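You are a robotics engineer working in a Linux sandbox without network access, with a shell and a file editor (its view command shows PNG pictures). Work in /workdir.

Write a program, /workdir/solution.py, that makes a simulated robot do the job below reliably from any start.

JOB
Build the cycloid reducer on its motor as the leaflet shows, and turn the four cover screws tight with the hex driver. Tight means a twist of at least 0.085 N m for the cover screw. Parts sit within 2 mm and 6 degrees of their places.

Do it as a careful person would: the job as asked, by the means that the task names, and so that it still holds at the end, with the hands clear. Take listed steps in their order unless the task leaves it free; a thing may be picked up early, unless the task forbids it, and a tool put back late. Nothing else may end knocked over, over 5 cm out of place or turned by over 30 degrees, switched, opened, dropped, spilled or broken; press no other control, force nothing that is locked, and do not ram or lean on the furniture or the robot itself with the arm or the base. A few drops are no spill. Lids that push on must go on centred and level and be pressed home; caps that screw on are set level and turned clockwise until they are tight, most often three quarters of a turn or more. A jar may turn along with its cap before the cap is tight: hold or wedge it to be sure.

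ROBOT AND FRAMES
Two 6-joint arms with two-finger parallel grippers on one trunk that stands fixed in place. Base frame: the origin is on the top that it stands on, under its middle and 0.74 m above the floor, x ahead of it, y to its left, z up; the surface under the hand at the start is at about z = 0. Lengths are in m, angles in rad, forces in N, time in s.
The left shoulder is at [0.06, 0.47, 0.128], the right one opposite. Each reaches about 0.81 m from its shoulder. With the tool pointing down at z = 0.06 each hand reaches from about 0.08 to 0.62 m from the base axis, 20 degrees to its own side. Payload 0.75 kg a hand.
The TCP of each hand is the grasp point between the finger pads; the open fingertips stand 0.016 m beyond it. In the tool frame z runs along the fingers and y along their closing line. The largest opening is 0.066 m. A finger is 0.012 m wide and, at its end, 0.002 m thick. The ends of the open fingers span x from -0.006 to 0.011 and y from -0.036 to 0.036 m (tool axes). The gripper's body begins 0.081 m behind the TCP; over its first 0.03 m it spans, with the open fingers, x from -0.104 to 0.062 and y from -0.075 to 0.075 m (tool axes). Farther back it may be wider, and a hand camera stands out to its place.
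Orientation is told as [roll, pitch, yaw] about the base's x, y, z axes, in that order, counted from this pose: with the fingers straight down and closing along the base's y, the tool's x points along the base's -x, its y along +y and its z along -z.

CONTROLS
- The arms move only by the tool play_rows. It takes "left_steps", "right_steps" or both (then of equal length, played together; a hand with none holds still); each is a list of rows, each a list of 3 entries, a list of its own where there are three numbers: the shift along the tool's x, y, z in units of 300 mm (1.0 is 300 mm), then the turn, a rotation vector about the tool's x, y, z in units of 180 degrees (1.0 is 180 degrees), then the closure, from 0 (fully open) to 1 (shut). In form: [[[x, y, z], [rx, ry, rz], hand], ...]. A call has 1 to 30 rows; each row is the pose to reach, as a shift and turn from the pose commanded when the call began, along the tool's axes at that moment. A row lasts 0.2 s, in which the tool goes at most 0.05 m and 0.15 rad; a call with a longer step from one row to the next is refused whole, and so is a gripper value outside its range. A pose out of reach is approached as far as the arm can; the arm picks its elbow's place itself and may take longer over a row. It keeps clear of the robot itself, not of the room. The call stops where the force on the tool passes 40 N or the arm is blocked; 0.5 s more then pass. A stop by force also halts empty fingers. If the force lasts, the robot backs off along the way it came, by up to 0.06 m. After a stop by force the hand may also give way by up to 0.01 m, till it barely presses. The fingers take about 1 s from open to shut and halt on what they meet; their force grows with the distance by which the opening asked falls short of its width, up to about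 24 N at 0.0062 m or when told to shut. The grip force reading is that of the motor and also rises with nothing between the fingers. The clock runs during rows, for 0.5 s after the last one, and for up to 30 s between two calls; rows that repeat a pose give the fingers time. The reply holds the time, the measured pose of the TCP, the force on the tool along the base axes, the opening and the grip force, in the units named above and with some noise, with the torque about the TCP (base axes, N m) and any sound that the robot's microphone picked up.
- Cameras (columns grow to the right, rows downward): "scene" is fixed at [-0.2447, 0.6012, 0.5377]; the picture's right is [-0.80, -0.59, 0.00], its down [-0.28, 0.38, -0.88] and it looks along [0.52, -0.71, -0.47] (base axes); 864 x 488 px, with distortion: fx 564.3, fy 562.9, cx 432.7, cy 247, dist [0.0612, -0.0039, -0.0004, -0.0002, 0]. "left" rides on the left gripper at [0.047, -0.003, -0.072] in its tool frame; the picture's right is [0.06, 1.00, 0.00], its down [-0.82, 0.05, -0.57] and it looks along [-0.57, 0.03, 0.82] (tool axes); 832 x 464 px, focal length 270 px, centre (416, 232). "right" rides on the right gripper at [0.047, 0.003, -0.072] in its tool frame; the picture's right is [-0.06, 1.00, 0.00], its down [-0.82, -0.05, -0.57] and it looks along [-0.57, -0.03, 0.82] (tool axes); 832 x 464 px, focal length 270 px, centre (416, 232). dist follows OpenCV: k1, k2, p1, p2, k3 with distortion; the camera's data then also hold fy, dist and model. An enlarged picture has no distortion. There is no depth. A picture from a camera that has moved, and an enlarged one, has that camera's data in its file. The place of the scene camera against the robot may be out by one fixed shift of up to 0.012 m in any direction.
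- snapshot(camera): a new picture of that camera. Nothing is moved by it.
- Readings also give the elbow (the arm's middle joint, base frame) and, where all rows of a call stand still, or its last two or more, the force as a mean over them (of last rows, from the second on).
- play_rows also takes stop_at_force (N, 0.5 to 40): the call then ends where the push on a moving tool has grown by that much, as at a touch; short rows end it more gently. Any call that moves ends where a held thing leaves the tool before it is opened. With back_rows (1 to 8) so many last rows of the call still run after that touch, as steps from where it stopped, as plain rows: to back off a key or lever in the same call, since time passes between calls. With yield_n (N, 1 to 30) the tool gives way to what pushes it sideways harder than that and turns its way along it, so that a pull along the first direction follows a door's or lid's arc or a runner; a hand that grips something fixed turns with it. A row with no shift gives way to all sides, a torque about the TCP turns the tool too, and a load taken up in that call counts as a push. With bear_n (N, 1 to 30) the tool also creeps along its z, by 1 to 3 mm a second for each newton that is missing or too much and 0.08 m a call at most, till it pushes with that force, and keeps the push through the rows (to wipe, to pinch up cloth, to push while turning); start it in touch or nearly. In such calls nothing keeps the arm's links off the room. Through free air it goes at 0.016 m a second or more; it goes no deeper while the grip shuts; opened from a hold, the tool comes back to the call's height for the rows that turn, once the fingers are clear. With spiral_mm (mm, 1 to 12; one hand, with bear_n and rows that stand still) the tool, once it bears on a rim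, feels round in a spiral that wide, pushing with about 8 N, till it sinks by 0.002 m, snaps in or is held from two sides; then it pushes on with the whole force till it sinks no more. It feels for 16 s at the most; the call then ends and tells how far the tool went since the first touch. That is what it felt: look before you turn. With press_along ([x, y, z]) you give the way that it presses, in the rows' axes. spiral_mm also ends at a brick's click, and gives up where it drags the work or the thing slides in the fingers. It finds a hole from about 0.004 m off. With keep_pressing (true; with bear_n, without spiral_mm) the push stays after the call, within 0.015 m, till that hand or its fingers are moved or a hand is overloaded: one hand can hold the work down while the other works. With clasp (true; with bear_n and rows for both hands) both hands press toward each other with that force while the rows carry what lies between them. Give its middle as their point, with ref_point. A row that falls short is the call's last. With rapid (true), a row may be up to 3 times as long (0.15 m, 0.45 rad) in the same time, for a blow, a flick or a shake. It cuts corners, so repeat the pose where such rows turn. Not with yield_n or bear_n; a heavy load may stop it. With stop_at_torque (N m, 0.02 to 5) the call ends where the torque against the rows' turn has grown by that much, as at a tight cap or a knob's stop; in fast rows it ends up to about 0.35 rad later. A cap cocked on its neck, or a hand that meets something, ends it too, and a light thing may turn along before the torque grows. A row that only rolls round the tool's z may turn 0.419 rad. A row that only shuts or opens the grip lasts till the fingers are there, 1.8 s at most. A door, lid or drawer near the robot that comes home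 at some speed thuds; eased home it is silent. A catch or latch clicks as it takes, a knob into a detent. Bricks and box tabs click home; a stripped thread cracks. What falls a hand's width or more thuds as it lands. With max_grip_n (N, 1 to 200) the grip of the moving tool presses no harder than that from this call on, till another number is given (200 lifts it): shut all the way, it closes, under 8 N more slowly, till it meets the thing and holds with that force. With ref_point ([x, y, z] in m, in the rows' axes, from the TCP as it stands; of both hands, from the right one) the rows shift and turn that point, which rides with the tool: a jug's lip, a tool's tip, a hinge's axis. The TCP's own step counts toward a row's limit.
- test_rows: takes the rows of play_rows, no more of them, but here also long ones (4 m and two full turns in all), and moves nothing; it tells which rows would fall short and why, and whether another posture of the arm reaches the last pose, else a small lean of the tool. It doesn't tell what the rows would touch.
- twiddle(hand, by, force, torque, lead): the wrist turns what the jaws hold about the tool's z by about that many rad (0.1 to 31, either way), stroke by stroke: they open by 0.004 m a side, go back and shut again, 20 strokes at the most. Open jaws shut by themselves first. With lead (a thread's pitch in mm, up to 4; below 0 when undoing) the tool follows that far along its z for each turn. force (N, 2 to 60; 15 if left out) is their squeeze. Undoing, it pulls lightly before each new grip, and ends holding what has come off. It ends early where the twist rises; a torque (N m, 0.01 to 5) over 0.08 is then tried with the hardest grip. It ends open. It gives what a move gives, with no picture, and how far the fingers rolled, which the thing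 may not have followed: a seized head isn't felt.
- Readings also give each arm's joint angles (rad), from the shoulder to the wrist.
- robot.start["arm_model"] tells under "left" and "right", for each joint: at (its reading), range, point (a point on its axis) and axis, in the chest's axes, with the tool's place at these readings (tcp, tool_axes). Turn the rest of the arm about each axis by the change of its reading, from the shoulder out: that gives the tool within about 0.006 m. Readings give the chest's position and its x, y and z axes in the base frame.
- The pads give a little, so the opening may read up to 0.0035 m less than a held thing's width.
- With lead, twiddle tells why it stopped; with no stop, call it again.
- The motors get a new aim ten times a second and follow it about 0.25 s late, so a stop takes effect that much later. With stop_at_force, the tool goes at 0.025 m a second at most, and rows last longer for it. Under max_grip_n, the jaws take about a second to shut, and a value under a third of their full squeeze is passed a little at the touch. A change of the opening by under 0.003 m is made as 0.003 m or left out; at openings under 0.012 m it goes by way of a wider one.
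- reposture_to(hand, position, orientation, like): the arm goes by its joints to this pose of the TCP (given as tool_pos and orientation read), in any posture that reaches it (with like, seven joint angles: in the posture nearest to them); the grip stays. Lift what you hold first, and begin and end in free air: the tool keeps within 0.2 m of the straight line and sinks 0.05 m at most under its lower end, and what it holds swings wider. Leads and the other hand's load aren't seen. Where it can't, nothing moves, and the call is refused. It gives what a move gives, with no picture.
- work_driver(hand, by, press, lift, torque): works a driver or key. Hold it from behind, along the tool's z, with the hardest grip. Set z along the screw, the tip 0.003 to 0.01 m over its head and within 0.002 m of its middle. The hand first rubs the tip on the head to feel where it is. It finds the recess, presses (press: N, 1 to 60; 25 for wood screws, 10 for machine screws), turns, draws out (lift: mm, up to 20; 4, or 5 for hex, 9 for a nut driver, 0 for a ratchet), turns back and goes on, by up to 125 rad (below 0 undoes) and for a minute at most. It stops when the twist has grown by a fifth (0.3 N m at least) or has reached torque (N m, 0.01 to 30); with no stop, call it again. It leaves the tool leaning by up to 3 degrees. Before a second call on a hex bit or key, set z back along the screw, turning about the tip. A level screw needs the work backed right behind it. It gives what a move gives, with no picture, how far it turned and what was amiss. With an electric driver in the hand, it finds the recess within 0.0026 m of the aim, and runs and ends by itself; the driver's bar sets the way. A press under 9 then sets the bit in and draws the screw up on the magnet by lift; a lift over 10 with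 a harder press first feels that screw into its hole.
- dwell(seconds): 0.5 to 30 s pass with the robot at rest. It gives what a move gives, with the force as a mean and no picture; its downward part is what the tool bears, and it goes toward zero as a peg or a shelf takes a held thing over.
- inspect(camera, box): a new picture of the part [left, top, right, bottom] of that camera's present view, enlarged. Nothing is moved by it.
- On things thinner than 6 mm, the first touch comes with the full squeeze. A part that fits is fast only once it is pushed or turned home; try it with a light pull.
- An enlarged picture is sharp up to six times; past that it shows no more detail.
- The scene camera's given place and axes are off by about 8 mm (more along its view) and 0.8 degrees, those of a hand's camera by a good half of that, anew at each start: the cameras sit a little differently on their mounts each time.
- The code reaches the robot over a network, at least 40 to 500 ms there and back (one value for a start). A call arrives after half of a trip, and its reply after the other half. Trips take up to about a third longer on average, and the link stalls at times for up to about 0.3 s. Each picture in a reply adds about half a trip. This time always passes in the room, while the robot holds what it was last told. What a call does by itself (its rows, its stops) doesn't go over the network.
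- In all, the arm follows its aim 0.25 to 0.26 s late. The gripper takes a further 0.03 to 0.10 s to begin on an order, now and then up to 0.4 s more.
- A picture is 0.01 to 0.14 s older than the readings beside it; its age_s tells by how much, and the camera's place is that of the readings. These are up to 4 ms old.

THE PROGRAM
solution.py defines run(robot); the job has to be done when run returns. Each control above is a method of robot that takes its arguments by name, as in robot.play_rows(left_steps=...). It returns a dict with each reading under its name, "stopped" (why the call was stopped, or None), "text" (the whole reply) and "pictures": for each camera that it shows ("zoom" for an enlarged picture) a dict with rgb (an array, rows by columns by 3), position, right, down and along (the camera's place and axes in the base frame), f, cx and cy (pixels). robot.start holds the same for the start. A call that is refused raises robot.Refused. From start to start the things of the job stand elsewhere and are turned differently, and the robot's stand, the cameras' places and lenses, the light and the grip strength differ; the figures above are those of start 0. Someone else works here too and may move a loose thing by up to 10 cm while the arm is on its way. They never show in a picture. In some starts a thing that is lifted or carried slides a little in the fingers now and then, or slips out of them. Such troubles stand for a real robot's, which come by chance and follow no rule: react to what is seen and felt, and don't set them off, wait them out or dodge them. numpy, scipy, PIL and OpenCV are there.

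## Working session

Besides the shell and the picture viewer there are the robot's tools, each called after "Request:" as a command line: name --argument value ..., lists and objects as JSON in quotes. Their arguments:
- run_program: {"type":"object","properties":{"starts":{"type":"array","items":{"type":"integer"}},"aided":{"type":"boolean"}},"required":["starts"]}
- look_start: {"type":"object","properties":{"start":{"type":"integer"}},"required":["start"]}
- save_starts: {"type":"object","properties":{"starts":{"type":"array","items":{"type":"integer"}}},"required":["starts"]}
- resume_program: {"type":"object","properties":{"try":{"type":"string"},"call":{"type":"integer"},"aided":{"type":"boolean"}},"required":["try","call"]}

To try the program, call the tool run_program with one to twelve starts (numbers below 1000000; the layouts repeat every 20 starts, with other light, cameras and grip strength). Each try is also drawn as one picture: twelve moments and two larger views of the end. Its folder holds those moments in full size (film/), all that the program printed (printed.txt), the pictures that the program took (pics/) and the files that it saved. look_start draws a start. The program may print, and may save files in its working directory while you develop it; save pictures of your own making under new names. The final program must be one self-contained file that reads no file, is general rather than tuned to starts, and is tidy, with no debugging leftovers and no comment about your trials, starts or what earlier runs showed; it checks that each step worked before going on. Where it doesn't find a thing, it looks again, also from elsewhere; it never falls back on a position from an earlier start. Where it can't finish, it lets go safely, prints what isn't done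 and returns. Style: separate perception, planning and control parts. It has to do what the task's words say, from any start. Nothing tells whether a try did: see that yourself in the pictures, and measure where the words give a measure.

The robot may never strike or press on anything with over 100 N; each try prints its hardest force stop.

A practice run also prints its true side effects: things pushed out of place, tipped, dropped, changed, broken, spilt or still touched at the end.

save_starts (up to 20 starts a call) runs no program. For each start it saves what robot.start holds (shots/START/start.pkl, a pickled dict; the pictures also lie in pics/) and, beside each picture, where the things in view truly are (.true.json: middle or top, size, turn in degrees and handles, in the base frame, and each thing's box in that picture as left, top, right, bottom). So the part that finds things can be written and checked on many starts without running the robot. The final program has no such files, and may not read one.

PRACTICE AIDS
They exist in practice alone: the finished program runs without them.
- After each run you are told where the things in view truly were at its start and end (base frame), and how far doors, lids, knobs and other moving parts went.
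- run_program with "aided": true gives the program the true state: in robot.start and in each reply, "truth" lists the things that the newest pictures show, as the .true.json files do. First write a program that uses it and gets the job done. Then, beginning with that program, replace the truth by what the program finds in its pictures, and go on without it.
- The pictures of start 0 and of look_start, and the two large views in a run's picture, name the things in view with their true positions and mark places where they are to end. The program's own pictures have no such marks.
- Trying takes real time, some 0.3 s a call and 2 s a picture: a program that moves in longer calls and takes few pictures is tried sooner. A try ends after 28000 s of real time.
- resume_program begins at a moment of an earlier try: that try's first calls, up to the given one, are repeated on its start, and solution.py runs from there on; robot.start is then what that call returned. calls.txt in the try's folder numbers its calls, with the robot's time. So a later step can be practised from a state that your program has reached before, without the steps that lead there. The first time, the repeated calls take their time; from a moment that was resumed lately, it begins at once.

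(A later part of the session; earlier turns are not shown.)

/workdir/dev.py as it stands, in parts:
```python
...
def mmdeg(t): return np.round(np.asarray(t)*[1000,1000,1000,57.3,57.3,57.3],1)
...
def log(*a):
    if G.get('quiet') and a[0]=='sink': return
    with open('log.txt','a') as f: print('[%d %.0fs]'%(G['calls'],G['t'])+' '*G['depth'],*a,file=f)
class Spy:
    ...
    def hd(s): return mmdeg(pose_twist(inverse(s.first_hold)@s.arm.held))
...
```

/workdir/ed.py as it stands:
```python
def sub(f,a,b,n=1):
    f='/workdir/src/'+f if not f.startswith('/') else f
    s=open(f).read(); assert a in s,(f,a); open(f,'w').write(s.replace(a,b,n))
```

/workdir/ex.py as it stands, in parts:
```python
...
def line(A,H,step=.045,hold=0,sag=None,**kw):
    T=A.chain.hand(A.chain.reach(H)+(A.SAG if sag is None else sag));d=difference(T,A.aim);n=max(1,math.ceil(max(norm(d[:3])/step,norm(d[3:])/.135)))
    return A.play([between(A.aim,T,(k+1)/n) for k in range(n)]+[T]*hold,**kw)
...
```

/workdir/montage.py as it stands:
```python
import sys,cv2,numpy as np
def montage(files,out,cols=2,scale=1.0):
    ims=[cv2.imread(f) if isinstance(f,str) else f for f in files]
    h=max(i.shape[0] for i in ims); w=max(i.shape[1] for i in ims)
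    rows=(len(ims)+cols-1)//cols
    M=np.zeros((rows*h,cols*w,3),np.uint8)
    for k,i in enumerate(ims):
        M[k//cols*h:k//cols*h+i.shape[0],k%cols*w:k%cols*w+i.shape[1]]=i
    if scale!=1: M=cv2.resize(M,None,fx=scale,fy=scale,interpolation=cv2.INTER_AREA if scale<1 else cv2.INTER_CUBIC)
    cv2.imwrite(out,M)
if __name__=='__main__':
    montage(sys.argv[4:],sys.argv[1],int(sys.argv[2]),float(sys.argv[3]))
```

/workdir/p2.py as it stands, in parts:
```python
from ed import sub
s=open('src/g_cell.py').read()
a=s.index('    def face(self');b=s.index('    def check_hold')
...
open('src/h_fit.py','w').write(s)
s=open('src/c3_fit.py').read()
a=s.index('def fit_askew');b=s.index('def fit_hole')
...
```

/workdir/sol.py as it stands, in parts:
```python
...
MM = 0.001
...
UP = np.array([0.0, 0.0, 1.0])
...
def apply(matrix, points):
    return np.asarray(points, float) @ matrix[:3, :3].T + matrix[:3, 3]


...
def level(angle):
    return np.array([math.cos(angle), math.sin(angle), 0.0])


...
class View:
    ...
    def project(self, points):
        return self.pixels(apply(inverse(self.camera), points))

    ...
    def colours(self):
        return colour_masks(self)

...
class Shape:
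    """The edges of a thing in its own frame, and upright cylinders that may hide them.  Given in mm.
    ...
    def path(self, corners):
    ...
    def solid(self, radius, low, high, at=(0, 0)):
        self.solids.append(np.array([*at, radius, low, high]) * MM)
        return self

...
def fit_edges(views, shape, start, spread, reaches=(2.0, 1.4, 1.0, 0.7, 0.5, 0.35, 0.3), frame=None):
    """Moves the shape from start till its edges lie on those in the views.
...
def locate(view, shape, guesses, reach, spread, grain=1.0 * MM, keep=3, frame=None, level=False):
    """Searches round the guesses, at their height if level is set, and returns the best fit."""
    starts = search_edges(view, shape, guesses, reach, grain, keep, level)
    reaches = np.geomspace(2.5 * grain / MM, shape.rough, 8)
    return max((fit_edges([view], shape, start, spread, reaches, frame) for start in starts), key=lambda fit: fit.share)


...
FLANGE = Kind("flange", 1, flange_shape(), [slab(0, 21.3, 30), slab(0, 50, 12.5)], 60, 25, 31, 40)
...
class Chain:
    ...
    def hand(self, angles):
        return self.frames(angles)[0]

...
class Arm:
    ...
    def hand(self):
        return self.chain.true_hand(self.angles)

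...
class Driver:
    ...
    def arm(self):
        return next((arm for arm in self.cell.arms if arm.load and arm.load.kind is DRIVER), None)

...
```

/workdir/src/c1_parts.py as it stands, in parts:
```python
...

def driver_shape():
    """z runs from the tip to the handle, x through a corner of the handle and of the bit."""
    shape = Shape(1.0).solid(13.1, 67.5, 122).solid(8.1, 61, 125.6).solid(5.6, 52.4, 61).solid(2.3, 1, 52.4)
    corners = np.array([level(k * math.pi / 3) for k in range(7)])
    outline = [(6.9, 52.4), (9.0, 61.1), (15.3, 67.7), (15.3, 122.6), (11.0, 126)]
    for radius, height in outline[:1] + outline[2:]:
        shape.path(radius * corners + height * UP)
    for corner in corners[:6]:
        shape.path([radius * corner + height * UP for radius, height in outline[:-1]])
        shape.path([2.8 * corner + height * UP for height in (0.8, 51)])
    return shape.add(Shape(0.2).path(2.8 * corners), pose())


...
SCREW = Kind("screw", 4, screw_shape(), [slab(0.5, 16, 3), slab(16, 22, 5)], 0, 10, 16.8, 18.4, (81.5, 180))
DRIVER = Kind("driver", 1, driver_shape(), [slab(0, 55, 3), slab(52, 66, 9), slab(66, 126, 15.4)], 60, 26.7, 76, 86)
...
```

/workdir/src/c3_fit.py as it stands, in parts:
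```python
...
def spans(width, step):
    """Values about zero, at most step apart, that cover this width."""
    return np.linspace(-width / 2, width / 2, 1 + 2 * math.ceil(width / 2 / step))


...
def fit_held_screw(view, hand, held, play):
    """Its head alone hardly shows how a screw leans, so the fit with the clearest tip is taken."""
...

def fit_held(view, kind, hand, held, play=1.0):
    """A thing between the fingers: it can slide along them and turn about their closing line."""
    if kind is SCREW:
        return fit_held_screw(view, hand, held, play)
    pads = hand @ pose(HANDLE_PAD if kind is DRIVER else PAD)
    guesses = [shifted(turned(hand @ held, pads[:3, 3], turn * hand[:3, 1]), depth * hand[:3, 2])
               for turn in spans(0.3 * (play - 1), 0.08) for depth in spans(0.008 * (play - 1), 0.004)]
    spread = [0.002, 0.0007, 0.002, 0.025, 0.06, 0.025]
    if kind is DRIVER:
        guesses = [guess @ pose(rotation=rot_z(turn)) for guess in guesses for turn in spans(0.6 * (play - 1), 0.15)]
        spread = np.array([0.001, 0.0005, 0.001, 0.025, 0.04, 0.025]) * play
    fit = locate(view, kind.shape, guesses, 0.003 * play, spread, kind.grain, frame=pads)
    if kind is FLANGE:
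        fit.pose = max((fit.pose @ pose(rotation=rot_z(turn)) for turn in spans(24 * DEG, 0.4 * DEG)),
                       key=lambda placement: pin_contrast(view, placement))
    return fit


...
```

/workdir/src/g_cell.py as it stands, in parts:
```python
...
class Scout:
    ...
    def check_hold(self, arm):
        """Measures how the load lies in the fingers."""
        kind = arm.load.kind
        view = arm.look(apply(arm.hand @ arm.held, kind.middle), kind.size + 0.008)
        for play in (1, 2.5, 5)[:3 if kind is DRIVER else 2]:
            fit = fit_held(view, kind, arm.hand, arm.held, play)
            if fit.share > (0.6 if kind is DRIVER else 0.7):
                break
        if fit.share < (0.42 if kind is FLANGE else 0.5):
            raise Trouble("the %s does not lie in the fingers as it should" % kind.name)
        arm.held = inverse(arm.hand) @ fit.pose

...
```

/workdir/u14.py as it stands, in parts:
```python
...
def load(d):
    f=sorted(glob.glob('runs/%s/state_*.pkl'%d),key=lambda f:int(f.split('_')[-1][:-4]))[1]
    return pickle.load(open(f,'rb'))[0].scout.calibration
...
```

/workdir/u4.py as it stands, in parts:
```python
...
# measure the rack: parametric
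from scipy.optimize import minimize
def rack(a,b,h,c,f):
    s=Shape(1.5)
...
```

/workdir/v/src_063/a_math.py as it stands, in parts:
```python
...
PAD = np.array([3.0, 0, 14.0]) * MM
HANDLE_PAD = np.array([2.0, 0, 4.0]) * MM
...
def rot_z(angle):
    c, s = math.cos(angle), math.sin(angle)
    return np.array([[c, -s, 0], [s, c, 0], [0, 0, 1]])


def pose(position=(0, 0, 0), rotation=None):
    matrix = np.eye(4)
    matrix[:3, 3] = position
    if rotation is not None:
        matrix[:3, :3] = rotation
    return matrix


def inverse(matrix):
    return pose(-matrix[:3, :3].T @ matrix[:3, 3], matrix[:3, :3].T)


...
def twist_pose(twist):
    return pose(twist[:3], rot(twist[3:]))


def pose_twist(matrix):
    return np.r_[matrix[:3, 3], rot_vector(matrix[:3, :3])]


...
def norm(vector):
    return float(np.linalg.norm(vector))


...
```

```bash
cd /workdir && cat src/c2_spot.py | head -70; sed -n 118,163p src/c1_parts.py
```

```text
# ======================================================================================
# Perception: the own fingers, and things on the bench by their colours
# ======================================================================================


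def finger_outline(opening):
    """For each finger (mm, hand frame): outer root, outer tip, the two inner tips, inner root."""
    corners = np.array([[13.4, 12.9, -8.0], [8.6, 1.5, 17.0], [8.6, 0, 17.0], [-1.25, -0.1, 16.7], [-14.1, 3.5, -18.3]])
    return [(corners + (0, opening / 2 / MM, 0)) * (1, side, 1) for side in (-1, 1)]


def finger_shape(opening):
    shape = Shape(0.8)
    for outer_root, outer_tip, front, back, inner_root in finger_outline(opening):
        for a, b in ((outer_tip, outer_root), (front, back), (back, inner_root)):
            shape.path([a + 0.5 * unit(b - a), b - 0.5 * unit(b - a)])
    return shape


def block_fingers(view, hand, opening):
    for outer_root, outer_tip, front, back, inner_root in finger_outline(opening):
        knuckle = outer_tip + 1.75 * (outer_root - outer_tip)
        root = back + 2.1 * (inner_root - back)
        outward = (0, math.copysign(250, root[1]), 0)
        for corners in ([knuckle, outer_tip, front, back, root], [knuckle, root, root + outward, knuckle + outward]):
            view.block(view.project(apply(hand, np.array(corners) * MM)), grow=view.f / 130)


def colour_masks(view):
    """Which pixels have which colour, judged against the bench's green."""
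    tone = np.log(cv2.GaussianBlur(view.rgb.astype(np.float32), (0, 0), 0.8) + 8)
    red, blue, light = tone[..., 0] - tone[..., 1], tone[..., 2] - tone[..., 1], tone[..., 1]
    green = (np.abs(red + blue + 0.26) < 0.13) & (np.abs(red - blue) < 0.22) & (light > 4.3) & (view.blocked == 0)
    bench = [np.median(c[green]) for c in (red, blue, light)] if green.mean() > 0.02 else [-0.12, -0.12, 5.1]
    red, blue, light = red - bench[0], blue - bench[1], light - bench[2]
    hue, chroma = np.degrees(np.arctan2(blue, red)), np.hypot(red, blue)
    masks = {
        "bench": (red + blue < 0.13) & (chroma < 0.2) & (light > -0.9),
        "brass": (np.abs(hue + 73) < 18) & (chroma > 0.35),
        "orange": (np.abs(hue + 40) < 15) & (chroma > 0.5),
        "red": (np.abs(hue + 2) < 18) & (chroma > 0.6),
        "blue": (np.abs(hue - 138) < 25) & (chroma > 0.4),
        "black": (light < -0.85) & (chroma < 0.45),
        "dark": (light < -0.6) & (chroma < 0.5) & ~((red + blue < 0.1) & (light > -0.85)),
        "pale": (red + blue > 0.14) & (chroma < 0.4) & (light > -0.5),
    }
    masks.update(grey=~masks["bench"] & (chroma < 0.4), ground=masks["bench"] | masks["brass"], dull=~masks["pale"])
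    masks["any"] = True
    return {name: (mask & (view.blocked == 0)).astype(np.float32) for name, mask in masks.items()}


def annulus(inner, outer):
    return lambda x, y: (np.hypot(x, y) >= inner) & (np.hypot(x, y) <= outer)


def oblong(low, high, half):
    return lambda x, y: (x >= low) & (x <= high) & (np.abs(y) <= half)


def frame(inside, outside):
    return lambda x, y: outside(x, y) & ~inside(x, y)


def cross(reach, half):
    return lambda x, y: annulus(25, reach)(x, y) & (np.abs(np.abs(x) - np.abs(y)) < half * math.sqrt(2))


def screw_patch(x, y):
    return oblong(-11, 5, 2.3)(x, y) | oblong(5, 10.5, 4.3)(x, y)

                      for share in ((1, 0.75, 0.5) if half[0] else (1,))])


class Kind:
    """What is known of one kind of part; lengths are given in mm and angles in degrees.

    period is the turn after which it looks the same (0 for a round thing).  The fingers take it where it is
    width across: a standing one with their tips at floor, a lying one at hold.  tilts are those at which it rests.
    """

    def __init__(self, name, count, shape, slabs, period, width, floor, hold=0, tilts=(0,)):
        self.name, self.count, self.shape, self.slabs, self.period = name, count, shape, slabs, period * DEG
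        self.width, self.floor, self.hold, self.tilts = width * MM, floor * MM, hold * MM, np.array(tilts) * DEG
        self.points = slab_points(slabs)
        self.height = self.points[:, 2].max()
        self.middle = self.height / 2 * UP
        self.size = np.linalg.norm(self.points - self.middle, axis=1).max()
        self.grain = 0.6 * MM if self.size < 0.025 else 1.2 * MM

    def shape_at(self, placement):
        """What shows of it in this pose: a screw stands on its tip only in a hole."""
        return head_shape() if self is SCREW and placement[2, 2] > 0.9 else self.shape

    def resting(self, place, yaw, tilt):
        """Its pose with its middle over a place on a level surface."""
        rotation = rot_z(yaw) @ rot_y(tilt)
        lowest = (self.points @ rotation.T)[:, 2].min()
        return pose(place - (rotation @ self.middle) * (1, 1, 0) - lowest * UP, rotation)

    def turns(self):
        """The turns about its axis that make no difference."""
        return [pose(rotation=rot_z(turn)) for turn in np.arange(0, 6.2, self.period or 15 * DEG)]


ROLLER = Kind("roller", 7, roller_shape(), [slab(0, 16, 7)], 0, 14, 4.5, 11, (0, 90))
CAM = Kind("cam", 1, cam_shape(), [slab(0, 17, 12)], 360, 24, 6, 12)
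DISC = Kind("disc", 1, disc_shape(), [slab(0, 7.6, 39.5), slab(0, 16.6, 16)], 60, 32, 9.6)
FLANGE = Kind("flange", 1, flange_shape(), [slab(0, 21.3, 30), slab(0, 50, 12.5)], 60, 25, 31, 40)
BEARING = Kind("bearing", 1, bearing_shape(), [slab(0, 12, 21)], 0, 42, 3)
COVER = Kind("cover", 1, cover_shape(), [slab(0, 6.8, 11.5, (72.5, 0), turn=k * math.pi / 4) for k in (1, 3)]
             + [slab(0, 6.8, 27.5), slab(0, 20, 25)], 90, 50, 9.5)
SCREW = Kind("screw", 4, screw_shape(), [slab(0.5, 16, 3), slab(16, 22, 5)], 0, 10, 16.8, 18.4, (81.5, 180))
DRIVER = Kind("driver", 1, driver_shape(), [slab(0, 55, 3), slab(52, 66, 9), slab(66, 126, 15.4)], 60, 26.7, 76, 86)
PARTS = [ROLLER, CAM, DISC, FLANGE, BEARING, COVER, SCREW]
```

```bash
cd /workdir && sed -n 275,385p runs/075_start167/log.txt | cut -c1-190
```

```text
[750 1082s] tighten ===== 4 left
[753 1089s]  117_fallen_driver 0.66/596 [ 0.8  0.7 -0.7 -0.1  0.1  0.2]  0.1s
[753 1089s]  take right driver at [ 286. -208.   66.] lean 39 cost 0.0
[756 1096s]   118_resting_driver 0.59/335 [-0.6  0.2 -0.2  0.2  0.  -0.7]  0.0s
[759 1099s]   sink -> [0.2 0.2 0.6 0.3 0.1 0.2] trim [-0.6 -0.4 -0.7]
[779 1124s]   lower -> [-1.  -2.5 -1.7 -0.3  0.2 -0.1] F[-1.2, -3.1, -1.2]
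[781 1128s]  take -> w 26.2
[782 1128s]  119_held_driver 0.68/628 [ 0.7  0.7 -0.4 -1.1 -2.7 -1.4]  0.1s
[785 1136s]   120_held_driver 0.64/625 [ 0.3 -0.2 -0.1  0.4  0.2 -1.1]  0.1s
[786 1136s]   121_assembly 0.56/1685 [-0.  -0.4 -0.2 -0.1 -0.1 -0. ]  0.3s
[787 1136s]   122_seated_screw 0.75/193 [-0.1  0.1  6.2 -0.2 -0.1 -0. ] true-err [ 0.6 -3.  -0.2] tilt 0 0.1s
[787 1136s]  sight -> left 6.2 T [0.105]
[792 1145s]  peck yaw 136 ([1]) aim [0. 0.] poised [-0.1 -0.5] tip [-1.8 -0.8 -4.9] in left 6.2 T [0.105] held [-0.1 -0.2 -0.1 -0.4 -0.2 -1. ] Q0.10 hy 167
[793 1148s]  turn -> 55 tip [-1.4  1.9 -3.9]  0.10
[795 1154s]  123_held_driver 0.61/629 [-0.1  0.7  0.1  2.5  0.8  0.9]  0.1s
[799 1160s]  peck yaw 178 ([-1]) aim [-0.4 -0.2] poised [0.1 0.1] tip [-0.2 -0.2 -4.3] in left 6.0 T [0.105] held [ 0.5 -3.9  0.  -3.  -0.7 -0.1] Q0.13 hy -151
[800 1164s]  turn -> 55 tip [ 1.1  0.5 -3.9]  0.07
[802 1170s]  124_held_driver 0.58/635 [-0.1  0.1  0.2  0.3 -0.1  0.4]  0.1s
[802 1170s]  125_held_driver 0.58/635 [-0.1  0.1  0.2  0.3 -0.2  0.5]  0.5s
[802 1170s]  126_held_driver 0.58/634 [ -0.1   0.1   0.2  -0.3   2.2 -59.5]  4.2s
[802 1170s]  stow 
[804 1181s]   127_held_driver 0.65/633 [ 0.  -0.  -0.1 -0.   0.1  0.2]  0.1s
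[805 1181s]   128_hole 0.99/70 [ 0.4  0.3  0.  -0.  -0.   0. ]  0.0s
[805 1181s]   enter_stand seen-rest [0.4 0.3 0. ]
[810 1189s]   enter_stand -> shift [0. 0. 0.] tip [ 1.  -0.3 -5. ] hy 90
[822 1204s]   lower -> [ 0.3 -0.4  0.   0.1 -0.2  0.3] F[0.8, 1.6, 2.7]
[826 1209s]   129_resting_driver 0.77/384 [-0.2 -0.4  0.1  0.2  0.2  0.5]  0.1s
[829 1213s]  130_fallen_driver 0.68/598 [ 0.1 -1.   0.1 -0.1  0.1 -0.2]  0.1s
[829 1213s]  take right driver at [ 285. -208.   66.] lean 39 cost 0.0
[832 1219s]   131_resting_driver 0.61/339 [-0.6  0.4 -0.4  0.2  0.1 -0.2]  0.0s
[835 1223s]   sink -> [-0.1 -0.5  0.9  0.1 -0.1 -0.3] trim [ 0.1  0.3 -0.4]
[855 1248s]   lower -> [-0.8 -1.4  1.6  0.4 -0.   0.1] F[-1.6, -4.1, -0.1]
[857 1251s]  take -> w 26.2
[858 1251s]  132_held_driver 0.68/631 [ 0.1  0.4 -0.   0.1 -2.  -2.1]  0.1s
[861 1260s]   133_held_driver 0.67/634 [ 0.1 -0.1 -0.1  0.2 -0.   0.1]  0.1s
[862 1260s]   134_assembly 0.55/1655 [-0.1 -0.1 -0.1 -0.  -0.   0. ]  0.2s
[863 1260s]   135_seated_screw 0.69/194 [-0.1 -0.   5.8  0.  -0.1  0. ] true-err [ 0.5 -2.8  0.4] tilt 0 0.1s
[863 1260s]  sight -> left 5.8 T [0.104]
[868 1268s]  peck yaw 175 ([-4]) aim [-0.4 -0.2] poised [-0.2  0. ] tip [-1.1 -1.  -4.9] in left 5.8 T [0.104] held [-0.1 -0.1 -0.1 -0.2  0.   0.1] Q0.17 hy -154
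[869 1272s]  turn -> 55 tip [-2.1  1.5 -3.7]  0.09
[871 1277s]  136_held_driver 0.61/644 [-0.1  0.7  0.1  3.   1.6  0.8]  0.1s
[875 1284s]  peck yaw 178 ([-1]) aim [-0.4 -0.4] poised [1.1 0.4] tip [-0.4 -0.3 -4. ] in left 5.5 T [0.104] held [ 1.4 -4.2  0.1 -3.3 -1.3  0.9] Q0.18 hy -151
[876 1288s]  turn -> 55 tip [ 1.1  0.7 -3.5]  0.12
[878 1294s]  137_held_driver 0.60/645 [-0.   0.1  0.1  0.4 -0.2  0.6]  0.1s
[882 1300s]  peck yaw 178 ([-1]) aim [-0.4 -0.4] poised [0.4 1. ] tip [-0.3 -0.6 -3.9] in left 5.1 T [0.104] held [ 1.2 -4.7  0.2 -3.7 -1.1  1.5] Q0.10 hy -152
[883 1304s]  turn -> 55 tip [ 1.6  0.4 -3.3]  0.12
[885 1310s]  138_held_driver 0.59/644 [ 0.1  0.   0.   0.  -0.2  0.1]  0.1s
[885 1310s]  139_held_driver 0.59/644 [ 0.1 -0.1  0.   0.1 -0.1  0.2]  0.5s
[885 1310s]  140_held_driver 0.58/645 [ 0.1 -0.1  0.   0.2 -0.2  0.5]  4.4s
[889 1320s]  peck yaw 178 ([-1]) aim [-0.4 -0.4] poised [ 0.7 -0.2] tip [-0.3  0.1 -3.8] in left 4.8 T [0.103] held [ 1.  -4.8  0.2 -3.8 -0.9  2. ] Q0.21 hy -153
[890 1326s]  turn -> 55 tip [ 0.1  0.2 -3.4]  0.13
[892 1331s]  141_held_driver 0.59/647 [-0.3  0.5 -0.1  0.5  0.5  0.3]  0.1s
[892 1331s]  142_held_driver 0.58/649 [-0.3  0.4 -0.1  0.6  0.6  0.3]  0.5s
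[892 1331s]  143_held_driver 0.58/647 [-0.3  0.4 -0.1  0.6  0.6  0.4]  4.5s
[896 1342s]  peck yaw 178 ([-1]) aim [-0.4 -0.4] poised [1.9 1. ] tip [-0.1 -0.6 -3.9] in left 4.5 T [0.103] held [ 1.9 -5.9  0.2 -4.5 -1.5  2.3] Q0.12 hy -153
[897 1347s]  turn -> 55 tip [ 1.5  0.5 -3.4]  0.10
[899 1353s]  144_held_driver 0.59/649 [ 0.   0.1  0.2  0.2  0.1 -0.1]  0.1s
[899 1353s]  145_held_driver 0.58/653 [ 0.2 -0.1  0.2  0.4  0.3 -0.3]  0.5s
[899 1353s]  146_held_driver 0.59/652 [ 0.2 -0.1  0.2  1.7 -3.2 59.6]  4.3s
[899 1353s]  stow 
[902 1368s]   147_held_driver 0.64/649 [-0.  -0.   0.1  0.   0.  -0.2]  0.1s
[903 1368s]   148_hole 1.00/70 [-0.   0.8  0.  -0.   0.   0. ]  0.0s
[903 1368s]   enter_stand seen-rest [-0.   0.8  0. ]
[910 1378s]    149_held_driver 0.66/647 [-0.   0.  -0.   0.1 -0.  -0.1]  0.1s
[916 1385s]    150_held_driver 0.66/647 [-0.1 -0.1 -0.   0.2 -0.1 -0. ]  0.1s
[922 1393s]    151_held_driver 0.69/647 [ 0.   0.   0.  -0.   0.  -0.2]  0.1s
[928 1401s]    152_held_driver 0.65/649 [-0.  -0.1 -0.1  0.   0.   0.2]  0.1s
[934 1409s]    153_held_driver 0.63/647 [0.1 0.2 0.2 0.  0.  0.1]  0.0s
[938 1415s]   enter_stand -> shift [ 0.2 -0.8  0. ] tip [ 1.  -1.2 -5.2] hy -30
[950 1430s]   lower -> [ 0.9 -0.3  0.3  0.2 -0.   0.2] F[2.1, 1.9, 6.8]
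[954 1433s]   154_resting_driver 0.37/702 [-0.9 -0.1 -0.2 -0.  -0.7  5. ]  0.1s
[958 1443s]  155_fallen_driver 0.69/596 [-0.3 -0.1 -0.3  0.3 -1.  -4.5]  0.1s
[958 1443s]  take right driver at [ 285. -208.   66.] lean 39 cost 0.0
[961 1449s]   156_resting_driver 0.63/342 [-1.1 -0.6  0.8  0.4 -0.4 -0.7]  0.0s
[964 1453s]   sink -> [-0.7  0.  -1.2 -0.1  0.3 -0. ] trim [ 0.2  1.1 -0.2]
[984 1478s]   lower -> [-0.4  0.1  1.   0.1 -0.  -0.1] F[-1.5, -5.3, -0.9]
[986 1481s]  take -> w 26.0
[987 1481s]  157_held_driver 0.68/638 [-0.2  0.4 -0.4 -0.1 -0.8 -1.5]  0.1s
[990 1490s]   158_held_driver 0.61/636 [ 0.  -0.1 -0.1  0.  -0.  -0. ]  0.1s
[991 1490s]   159_assembly 0.53/1761 [ 0.1 -0.3 -0.3 -0.  -0.1 -0.1]  0.3s
[992 1490s]   160_seated_screw 0.76/193 [-0.   0.1  4.  -0.3  0.2 -0. ] true-err [ 0.7 -2.9 -0.5] tilt 0 0.1s
[992 1490s]  sight -> left 4.0 T [0.103]
[997 1500s]  peck yaw 118 ([0]) aim [-0.4 -0.4] poised [0.4 0.1] tip [-1.  -1.5 -4.4] in left 4.0 T [0.103] held [-0.1  0.  -0.1 -0.   0.  -0. ] Q0.01 hy 148
[998 1503s]  turn -> 52 tip [-1.5  0.4 -4. ]  0.12
[1000 1508s]  161_held_driver 0.59/641 [-0.2  0.4 -0.1  1.7  1.1  0.7]  0.1s
[1000 1508s]  162_held_driver 0.59/641 [-0.2  0.3 -0.1  1.8  1.2  0.8]  0.5s
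[1000 1508s]  163_held_driver 0.60/641 [ -0.2   0.3  -0.1   1.1   2.4 -59.3]  4.4s
[1000 1508s]  stow 
[1002 1520s]   164_held_driver 0.66/640 [ 0.2 -0.1  0.1  0.1  0.2 -0.4]  0.1s
[1003 1520s]   165_hole 1.00/70 [ 0.6  1.   0.  -0.  -0.   0. ]  0.0s
[1003 1520s]   enter_stand seen-rest [0.6 1.  0. ]
[1008 1528s]   enter_stand -> shift [0. 0. 0.] tip [ 0.4  0.2 -4.2] hy 90
[1021 1544s]   lower -> [ 0.4  0.4  0.7 -0.1  0.1  0. ] F[1.7, 0.5, -2.5]
[1025 1548s]   166_resting_driver 0.74/390 [-0.2 -0.2 -0.3  0.2  0.1  0.5]  0.1s
[1028 1553s]  167_fallen_driver 0.70/584 [ 0.3 -0.4 -0.1 -0.1  0.   0.2]  0.1s
[1028 1553s]  take right driver at [ 285. -208.   66.] lean 39 cost 0.0
[1031 1559s]   168_resting_driver 0.67/329 [-0.6  0.1  0.   0.1 -0.  -0.5]  0.0s
[1034 1563s]   sink -> [-0.1  0.5  0.5  0.  -0.1  0.1] trim [-0.1 -0.2 -1.4]
[1054 1588s]   lower -> [-1.2  0.2 -0.7 -0.1 -0.2 -0.1] F[2.3, 4.2, -0.1]
[1056 1592s]  take -> w 26.0
[1057 1592s]  169_held_driver 0.68/637 [ 0.2 -0.1 -0.2  0.1 -1.2 -1.3]  0.0s
[1060 1600s]   170_held_driver 0.59/637 [ 0.1 -0.1 -0.2  0.2  0.1 -0.1]  0.1s
[1060 1600s]   171_held_driver 0.60/637 [ 0.1 -0.1 -0.2  0.2  0.1 -0.2]  0.5s
[1060 1600s]   172_held_driver 0.60/638 [ 0.1 -0.1 -0.2  0.1 -0.2 59.9]  4.4s
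[1061 1600s]   173_assembly 0.51/1802 [-0.1 -0.2 -0.2  0.  -0.1 -0. ]  0.3s
[1062 1600s]   174_seated_screw 0.70/193 [-0.   0.1  3.8 -0.1  0.1 -0. ] true-err [ 0.6 -2.8 -0.7] tilt 0 0.1s
[1062 1600s]  sight -> left 3.8 T [0.103]
[1063 1609s]  stow 
[1066 1618s]   175_held_driver 0.62/638 [-0.1  0.1  0.3  0.1 -0.  -0.2]  0.1s
[1067 1618s]   176_hole 1.00/70 [ 0.6  0.7  0.  -0.   0.  -0. ]  0.0s
[1067 1618s]   enter_stand seen-rest [0.6 0.7 0. ]
```

```bash
cd /workdir && cat > u58.py <<'E'
from dev import *
import glob
def overlap(view,P):
    model=np.zeros((view.height,view.width),np.uint8)
    corners=np.array([level(k*math.pi/3) for k in range(6)])
    rings=[(r*corners+h*UP)*MM for r,h in ((6.9,52.4),(9,61.1),(15.3,67.7),(15.3,122.6))]
    for a,b in zip(rings,rings[1:]):
        cv2.fillConvexPoly(model,cv2.convexHull(np.clip(view.project(apply(P,np.vstack([a,b]))),-2e4,2e4).astype(np.int32)),1)
    model=(model>0)&(view.blocked==0)
    rgb=cv2.GaussianBlur(view.rgb.astype(np.float32),(0,0),1)+8
    red=(np.log(rgb[...,0]/rgb[...,1])>0.25)&(np.abs(np.log(rgb[...,2]/rgb[...,1]))<0.4)&(view.blocked==0)
    return model,red
if __name__=='__main__':
    fs=['runs/075_start174/fits/%d_held_driver.pkl'%k for k in (168,177,178,185,186,201)]+['runs/075_start167/fits/%d_held_driver.pkl'%k for k in (124,)]+[sorted(glob.glob(d+'/fits/*held_driver.pkl'))[10] for d in ('runs/075_start162','runs/075_start164','runs/075_start170','runs/075_start171','runs/075_start173')]
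    out=[]
    for k,f in enumerate(fs):
        name,a,kw,P,truth=pickle.load(open(f,'rb'));view=a[0]
        m,r=overlap(view,P);im=view.rgb[...,::-1].copy()
        im[m&~r]=(255,0,0);im[r&~m]=(0,255,0)
        cv2.imwrite('v/o%02d.png'%k,im);print(f,(m&r).sum()/(m|r).sum())
E
python3 u58.py && python3 montage.py v/m.png 4 0.46 v/o0*.png v/o1[01].png
```

```text
runs/075_start174/fits/168_held_driver.pkl 0.8890540727423593
runs/075_start174/fits/177_held_driver.pkl 0.9207238720731011
runs/075_start174/fits/178_held_driver.pkl 0.8873908027031482
runs/075_start174/fits/185_held_driver.pkl 0.833679294239751
runs/075_start174/fits/186_held_driver.pkl 0.741793736678144
runs/075_start174/fits/201_held_driver.pkl 0.9722192427330258
runs/075_start167/fits/124_held_driver.pkl 0.8728139245752176
runs/075_start162/fits/133_held_driver.pkl 0.8984603830266616
runs/075_start164/fits/135_held_driver.pkl 0.8946185376173477
runs/075_start170/fits/129_held_driver.pkl 0.918719909374115
runs/075_start171/fits/139_held_driver.pkl 0.864876939322557
runs/075_start173/fits/129_held_driver.pkl 0.9290473349244233
```

View /workdir/v/m.png

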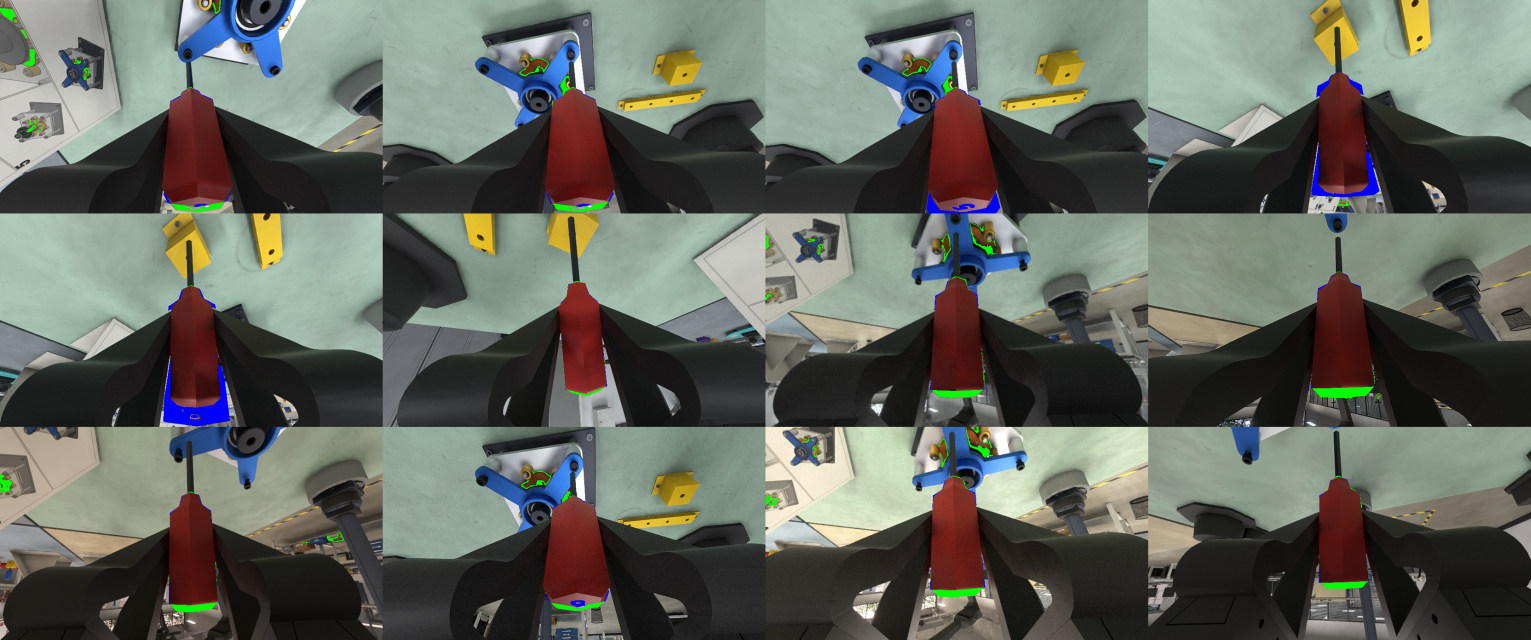

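```bash
cd /workdir && cp -r src v/src_075 && sed -n 1,25p src/a_math.py && grep -n "HANDLE_PAD\|^PAD" src/*.py | head && python3 - <<'E'
from ed import sub
sub('c2_spot.py','''        "blue": (np.abs''','''        "ruddy": (np.abs(hue - 3) < 22) & (chroma > 0.35),
        "blue": (np.abs''')
sub('c1_parts.py','''def driver_shape():
    """z runs from the tip to the handle, x through a corner of the handle and of the bit."""
    shape = Shape(1.0).solid(13.1, 67.5, 122).solid(8.1, 61, 125.6).solid(5.6, 52.4, 61).solid(2.3, 1, 52.4)
    corners = np.array([level(k * math.pi / 3) for k in range(7)])
    outline = [(6.9, 52.4), (9.0, 61.1), (15.3, 67.7), (15.3, 122.6), (11.0, 126)]
    for radius, height in outline[:1] + outline[2:]:
        shape.path(radius * corners + height * UP)
    for corner in corners[:6]:
        shape.path([radius * corner + height * UP for radius, height in outline[:-1]])
        shape.path([2.8 * corner + height * UP for height in (0.8, 51)])
    return shape.add(Shape(0.2).path(2.8 * corners), pose())
''','''HEXAGON = np.array([level(k * math.pi / 3) for k in range(7)])
HANDLE_RINGS = np.array([radius * HEXAGON + height * UP
                         for radius, height in ((6.9, 52.4), (9.0, 61.1), (15.3, 67.7), (15.3, 122.6), (11.0, 126))])


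def driver_shape():
    """z runs from the tip to the handle, x through a corner of the handle and of the bit."""
    shape = Shape(1.0).solid(13.1, 67.5, 122).solid(8.1, 61, 125.6).solid(5.6, 52.4, 61).solid(2.3, 1, 52.4)
    for ring in HANDLE_RINGS[[0, 2, 3, 4]]:
        shape.path(ring)
    for k in range(6):
        shape.path(HANDLE_RINGS[:-1, k]).path([2.8 * HEXAGON[k] + height * UP for height in (0.8, 51)])
    return shape.add(Shape(0.2).path(2.8 * HEXAGON), pose())
''')
sub('c3_fit.py','''def fit_held(view, kind, hand, held, play=1.0):
    """A thing between the fingers: it can slide along them and turn about their closing line."""
    if kind is SCREW:
        return fit_held_screw(view, hand, held, play)
    pads = hand @ pose(HANDLE_PAD if kind is DRIVER else PAD)
''','''def handle_overlap(view):
    """A function that tells how well (0 to 1) the driver's handle, in a pose, covers the red patch in this view."""
    size = view.width // 3, view.height // 3
    red, blocked = (cv2.resize(mask, size, interpolation=cv2.INTER_AREA) for mask in (view.colours["ruddy"], view.blocked))
    _, labels, patches, _ = cv2.connectedComponentsWithStats(np.uint8(red > 0.5))
    red = labels == np.argmax(np.r_[0, patches[1:, cv2.CC_STAT_AREA]])

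    def overlap(placement):
        pixels = view.project(apply(placement, HANDLE_RINGS * MM)) * size / (view.width, view.height) - 0.5
        pixels, cover = np.clip(16 * pixels, -1e5, 1e5).astype(np.int32), np.zeros_like(blocked)
        for rings in (pixels[:2], pixels[1:]):
            cv2.fillConvexPoly(cover, cv2.convexHull(rings.reshape(-1, 2)), 1, shift=4)
        cover = cover > blocked
        return np.count_nonzero(cover & red) / max(np.count_nonzero(cover | red), 1)
    return overlap


def fit_held_driver(view, hand, held):
    """The driver where it was in the fingers, unless its red handle shows that it has slid or swung from there."""
    overlap, pads = handle_overlap(view), hand @ pose(HANDLE_PAD)
    spread = np.array([0.001, 0.0005, 0.001, 0.025, 0.04, 0.025])

    def slid(by):
        return pads @ twist_pose(by[[0, 1, 2, 3, 4, 3]] * spread * (1, 1, 1, 1, 1, 0)) @ inverse(pads) @ hand @ held

    fits = [locate(view, DRIVER.shape, [hand @ held], 0.003, spread, DRIVER.grain, frame=pads)]
    if overlap(fits[0].pose) < 0.94 or fits[0].share < 0.55:
        for swing in (0, -6, 6):
            corners = np.r_[0, 0, 0, 0, swing] + np.vstack([np.zeros(5), np.diag([5, 1, 5, 1, 3])])
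            rough = minimize(lambda by: -overlap(slid(by)), corners[0], method="Nelder-Mead",
                             options={"initial_simplex": corners, "xatol": 0.1, "fatol": 0.001})
            fits.append(locate(view, DRIVER.shape, [slid(rough.x)], 0.002, 2 * spread, DRIVER.grain, frame=pads))
    fit = fits[np.argmax([fit.share + 3 * overlap(fit.pose) + 0.02 * (fit is fits[0]) for fit in fits])]
    return fit if overlap(fit.pose) > 0.85 else Fit(fit.pose)


def fit_held(view, kind, hand, held, play=1.0):
    """A part between the fingers: it can slide along them and turn about their closing line."""
    if kind is SCREW:
        return fit_held_screw(view, hand, held, play)
    pads = hand @ pose(PAD)
''')
sub('c3_fit.py','''    if kind is DRIVER:
        guesses = [guess @ pose(rotation=rot_z(turn)) for guess in guesses for turn in spans(0.6 * (play - 1), 0.15)]
        spread = np.array([0.001, 0.0005, 0.001, 0.025, 0.04, 0.025]) * play
''','')
sub('c3_fit.py','twist_pose(by[[0, 1, 2, 3, 4, 3]] * spread * (1, 1, 1, 1, 1, 0))','twist_pose(np.r_[by, 0] * spread)')
E
grep -n "import" src/a_math.py
```

```text
import collections
import contextlib
import functools
import math

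import cv2
import numpy as np
from scipy.ndimage import gaussian_filter, gaussian_filter1d
from scipy.spatial.transform import Rotation
from scipy.stats import theilslopes

# ======================================================================================
# Geometry.  A pose is a 4 x 4 matrix; lengths are in m and angles in rad.
# ======================================================================================

MM = 0.001
DEG = math.pi / 180
UP = np.array([0.0, 0.0, 1.0])
FINGERS_DOWN = np.diag([-1.0, 1.0, -1.0])
PAD = np.array([3.0, 0, 14.0]) * MM
HANDLE_PAD = np.array([2.0, 0, 4.0]) * MM
YAWS = np.arange(24) * 15 * DEG


def rot(vector):
src/a_math.py:20:PAD = np.array([3.0, 0, 14.0]) * MM
src/a_math.py:21:HANDLE_PAD = np.array([2.0, 0, 4.0]) * MM
src/c3_fit.py:85:    pads = hand @ pose(HANDLE_PAD if kind is DRIVER else PAD)
src/e4_drive.py:11:    return pose(DRIVER.hold * UP - rotation @ HANDLE_PAD, rotation)
src/e4_drive.py:16:    return turned(held, HANDLE_PAD, share * rot_vector(turn_onto(held[:3, 2], straight[:3, 2])))
1:import collections
2:import contextlib
3:import functools
4:import math
6:import cv2
7:import numpy as np
8:from scipy.ndimage import gaussian_filter, gaussian_filter1d
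9:from scipy.spatial.transform import Rotation
10:from scipy.stats import theilslopes
```

```bash
cd /workdir && python3 - <<'E'
from ed import sub
sub('a_math.py','from scipy.spatial','from scipy.optimize import minimize\nfrom scipy.spatial')
sub('g_cell.py','''        for play in (1, 2.5, 5)[:3 if kind is DRIVER else 2]:
            fit = fit_held(view, kind, arm.hand, arm.held, play)
            if fit.share > (0.6 if kind is DRIVER else 0.7):
                break
        if fit.share < (0.42 if kind is FLANGE else 0.5):''','''        fit = fit_held(view, kind, arm.hand, arm.held)
        if fit.share < 0.7 and kind is not DRIVER:
            fit = fit_held(view, kind, arm.hand, arm.held, 2.5)
        if fit.share < (0.42 if kind in (FLANGE, DRIVER) else 0.5):''')
sub('c3_fit.py','''    """A part between the fingers: it can slide along them and turn about their closing line."""
''','''    """A thing between the fingers: it can slide along them and turn about their closing line."""
    if kind is DRIVER:
        return fit_held_driver(view, hand, held)
''')
E
python3 build.py; cat > u59.py <<'E'
from dev import *
import glob,sys
def one(f):
    name,a,kw,P,truth=pickle.load(open(f,'rb'));view,kind,hand,held=a[:4]
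    if len(a)>4 and a[4]!=1: return
    t=time.process_time();fit=fit_held_driver(view,hand,held);t=time.process_time()-t
    return f,fit.share,handle_overlap(view)(fit.pose),mmdeg(pose_twist(inverse(P)@fit.pose)),t,fit.pose
if __name__=='__main__':
    from multiprocessing import Pool
    R={}
    for d in sorted(glob.glob('runs/07[35]_start*')):
        fs=sorted(glob.glob(d+'/fits/*held_driver.pkl'))
        if d[-3:] not in('174','167'): fs=fs[::3]
        with Pool(2) as p: rs=[r for r in p.map(one,fs) if r]
        if not rs: continue
        R[d]=rs
        print(d,len(rs),'share',np.percentile([r[1] for r in rs],[0,5,50]).round(2).tolist(),'ov',np.percentile([r[2] for r in rs],[0,5,50]).round(3).tolist(),'t %.2f'%np.mean([r[4] for r in rs]),'changed',sum(norm(r[3][:3])>0.5 for r in rs))
        for r in rs:
            if (norm(r[3][:3])>0.5 or r[2]<.92) and d[-3:]!='174': print('   ',r[0][-22:],'%.2f %.3f'%r[1:3],r[3])
    pickle.dump(R,open('v/hd.pkl','wb'))
E
time python3 u59.py 2>&1 | cut -c1-200 | head -60
```

```text
runs/073_start140 7 share [0.75, 0.77, 0.81] ov [0.891, 0.894, 0.942] t 0.10 changed 1
    ts/167_held_driver.pkl 0.80 0.899 [ 0.9  1.5 -5.5  1.2 -0.8  0.4]
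    ts/171_held_driver.pkl 0.81 0.891 [ 0. -0.  0. -0. -0.  0.]
runs/073_start143 54 share [0.66, 0.68, 0.74] ov [0.95, 0.953, 0.964] t 0.06 changed 0
runs/073_start146 42 share [0.66, 0.66, 0.76] ov [0.9, 0.949, 0.96] t 0.07 changed 0
    ts/303_held_driver.pkl 0.78 0.900 [ 0.  0.  0.  0. -0.  0.]
runs/073_start148 25 share [0.63, 0.68, 0.74] ov [0.945, 0.946, 0.973] t 0.06 changed 2
    ts/150_held_driver.pkl 0.74 0.973 [ 0.7  1.2  0.   0.8 -0.5 -0.1]
    ts/205_held_driver.pkl 0.68 0.949 [ 0.4  0.6 -1.5 -0.1  0.1  0.2]
runs/073_start156 16 share [0.65, 0.66, 0.69] ov [0.948, 0.954, 0.964] t 0.07 changed 2
    ts/139_held_driver.pkl 0.66 0.968 [ 0.6 -1.   0.  -0.7 -0.4 -0.1]
    ts/175_held_driver.pkl 0.69 0.948 [ 1.1 -1.8 -4.2  0.9  0.5 -0.5]
runs/075_start162 49 share [0.67, 0.69, 0.74] ov [0.946, 0.958, 0.971] t 0.07 changed 1
    ts/236_held_driver.pkl 0.72 0.970 [ 0.3 -0.6 -1.3  0.3  0.1 -0.1]
runs/075_start164 50 share [0.66, 0.67, 0.72] ov [0.949, 0.954, 0.964] t 0.07 changed 1
    ts/154_held_driver.pkl 0.76 0.964 [ 1.  -1.9 -3.  -1.1 -0.6 -0.2]
runs/075_start167 210 share [0.55, 0.59, 0.67] ov [0.952, 0.962, 0.968] t 0.07 changed 4
    ts/307_held_driver.pkl 0.62 0.973 [ 0.8 -1.4 -2.4  1.3  0.6 -0.3]
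    ts/353_held_driver.pkl 0.73 0.966 [ 0.3 -0.7 -1.1  0.   0.3  1.1]
    ts/354_held_driver.pkl 0.73 0.972 [ 0.3 -0.8 -1.4  0.3  0.4  0.8]
    ts/355_held_driver.pkl 0.73 0.966 [ 0.3 -0.7 -1.2  0.1  0.2  0.6]
runs/075_start170 34 share [0.61, 0.64, 0.81] ov [0.953, 0.955, 0.965] t 0.06 changed 0
runs/075_start171 59 share [0.65, 0.67, 0.73] ov [0.951, 0.96, 0.965] t 0.06 changed 0
runs/075_start173 50 share [0.6, 0.64, 0.74] ov [0.938, 0.957, 0.963] t 0.07 changed 2
    ts/261_held_driver.pkl 0.69 0.965 [-0.6 -0.9 -0.3 -0.7  0.5 -0.2]
    ts/280_held_driver.pkl 0.70 0.964 [-0.5 -0.9 -0.4 -0.9  0.5  0.4]
runs/075_start174 151 share [0.57, 0.6, 0.77] ov [0.933, 0.958, 0.969] t 0.13 changed 87
real	0m35.178s
user	0m58.588s
sys	0m7.273s
```

```bash
cd /workdir && cat > u60.py <<'E'
from dev import *
R=pickle.load(open('v/hd.pkl','rb'))
for d,rs in R.items():
    for r in rs:
        if norm(r[3][:3])>1 and (d[-3:]!='174' or int(r[0].split('/')[-1][:3])<200):
            name,a,kw,P,truth=pickle.load(open(r[0],'rb'));view,kind,hand,held=a[:4];ov=handle_overlap(view)
            sp=np.array([0.001, 0.0005, 0.001, 0.025, 0.04, 0.025]);pads=hand@pose(HANDLE_PAD)
            f=fit_edges([view],DRIVER.shape,hand@held,sp,np.geomspace(1.5,.3,7),pads)
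            print(d[-3:],r[0].split('/')[-1][:3],'prior %.3f'%ov(hand@held),'| old',mmdeg(pose_twist(inverse(hand@held)@P)),'%.3f'%ov(P),'| new',mmdeg(pose_twist(inverse(hand@held)@r[5])),'%.2f %.3f'%r[1:3],'| plain',mmdeg(pose_twist(inverse(hand@held)@f.pose))[:3],'%.2f %.3f'%(f.share,ov(f.pose)))
E
python3 u60.py | cut -c1-230
```

```text
140 167 prior 0.810 | old [ 2.1  2.9  2.2  2.2 -1.5 -0.3] 0.776 | new [ 3.2  4.6 -3.2  3.4 -2.3  0.1] 0.80 0.899 | plain [-0.8 -2.1  0.2] 0.48 0.797
148 150 prior 0.976 | old [ 0.1 -0.   0.2 -0.  -0.2  0.7] 0.969 | new [ 0.8  1.1  0.2  0.8 -0.7  0.6] 0.74 0.973 | plain [0.8 1.1 0.2] 0.75 0.973
148 205 prior 0.952 | old [-0.3 -0.3  1.6  0.4 -0.2 -0. ] 0.911 | new [ 0.1  0.3  0.1  0.3 -0.1  0.2] 0.68 0.949 | plain [0.1 0.3 0.1] 0.68 0.949
156 139 prior 0.975 | old [ 0.5 -0.6  0.2 -0.4 -0.3  0.1] 0.971 | new [ 1.1 -1.6  0.3 -1.1 -0.8 -0. ] 0.66 0.968 | plain [ 1.1 -1.6  0.3] 0.66 0.968
156 175 prior 0.838 | old [ 0.3 -0.3 -0.5 -2.3 -1.4  0.2] 0.850 | new [ 1.4 -2.2 -4.6 -1.3 -0.9 -0.3] 0.69 0.948 | plain [0.  0.2 0.3] 0.58 0.828
162 236 prior 0.962 | old [-0.4  0.7  1.2 -0.2  0.   0.4] 0.918 | new [-0.1  0.1 -0.2  0.1  0.2  0.3] 0.72 0.970 | plain [-0.1  0.1 -0.2] 0.72 0.970
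164 154 prior 0.889 | old [ 0.8 -0.7 -0.  -1.1 -0.9  0. ] 0.890 | new [ 1.8 -2.7 -3.  -2.3 -1.5 -0.2] 0.76 0.964 | plain [ 0.8 -0.7 -0. ] 0.64 0.891
167 307 prior 0.885 | old [-0.1 -0.1 -0.  -0.3  0.  -0.2] 0.879 | new [ 0.7 -1.5 -2.5  1.1  0.6 -0.5] 0.62 0.973 | plain [-0.1 -0.1 -0. ] 0.58 0.879
167 353 prior 0.964 | old [ 0.3 -0.3  1.1 -0.6 -0.4  0.1] 0.937 | new [ 0.6 -1.  -0.  -0.6 -0.2  1.2] 0.73 0.966 | plain [ 0.6 -1.  -0. ] 0.72 0.966
167 354 prior 0.940 | old [-0.4  0.7  0.2  0.4  0.2 -0.1] 0.932 | new [-0.1 -0.1 -1.2  0.7  0.6  0.7] 0.73 0.972 | plain [-0.4  0.7  0.2] 0.68 0.934
167 355 prior 0.940 | old [-0.6  1.1  0.2  1.3  0.8  0.1] 0.944 | new [-0.4  0.4 -0.9  1.4  1.   0.7] 0.73 0.966 | plain [-0.6  1.1  0.2] 0.71 0.940
173 261 prior 0.964 | old [ 0.5  0.9  0.   0.7 -0.4 -0.1] 0.965 | new [-0.1 -0.1 -0.3 -0.1  0.1 -0.3] 0.69 0.965 | plain [0.5 0.9 0. ] 0.74 0.965
173 280 prior 0.965 | old [-0.  -0.2  0.1 -0.1 -0.   0.2] 0.964 | new [-0.5 -1.1 -0.3 -1.1  0.4  0.6] 0.70 0.964 | plain [ 0.  -0.1  0.1] 0.72 0.965
174 179 prior 0.783 | old [ 0.6  1.2  1.   1.3 -0.7  0.3] 0.762 | new [ 2.   3.7 -5.7  0.2 -0.2  0.4] 0.77 0.933 | plain [0.6 1.2 0.9] 0.74 0.763
174 181 prior 0.786 | old [-1.7 -2.7 -0.1 -2.2  1.4  0.1] 0.790 | new [-0.7 -0.7 -6.1 -3.3  2.   0.1] 0.80 0.950 | plain [-0.3 -0.1 -0.4] 0.66 0.796
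174 183 prior 0.816 | old [-1.2 -1.4  1.6 -0.4  0.5  0.2] 0.781 | new [-2.9 -4.3 -4.8 -5.7  3.5 -0.2] 0.75 0.968 | plain [-0.7 -0.5  0.1] 0.66 0.816
174 184 prior 0.771 | old [-1.7 -1.7  0.8 -0.8  1.1 -0.8] 0.754 | new [-5.8 -8.9 -4.7 -9.7  6.1 -0.7] 0.74 0.958 | plain [-1.5 -1.4 -0.1] 0.62 0.776
174 185 prior 0.735 | old [-2.6 -4.  -1.2 -0.9  0.7 -0.1] 0.761 | new [ -9.3 -15.8  -3.1 -15.9   9.   -0.8] 0.71 0.961 | plain [-1.6 -2.2  0.1] 0.46 0.734
174 187 prior 0.676 | old [-1.1 -1.8 -0.3 -1.2  0.7  0.3] 0.684 | new [-1.2 -2.  -6.6 -7.8  4.4 -0.8] 0.72 0.963 | plain [-0.4 -0.5 -0.4] 0.59 0.684
174 190 prior 0.611 | old [-3.  -0.1  0.5 -0.1  2.5  0.2] 0.618 | new [-3.5 -0.1 -7.6 -0.4 12.1  0.5] 0.68 0.972 | plain [-0.8  0.   0.4] 0.56 0.611
174 193 prior 0.609 | old [-4.6 -0.3 -3.  -1.1  0.5  0.6] 0.603 | new [-3.7 -2.6 -7.7  6.7  8.2  0.1] 0.72 0.967 | plain [-0.   1.5  0.1] 0.13 0.621
174 196 prior 0.608 | old [-5.1  0.9 -1.1 -0.2  1.   0. ] 0.602 | new [-3.7 -2.5 -7.7  6.8  8.2  0.2] 0.76 0.970 | plain [-0.5  2.4 -0.2] 0.17 0.619
174 199 prior 0.560 | old [-2.5  4.9  1.   4.1  2.1  1.1] 0.568 | new [-8.  13.7 -3.4 20.4 12.2  1.3] 0.75 0.973 | plain [-2.4  4.7  0.9] 0.53 0.568
```

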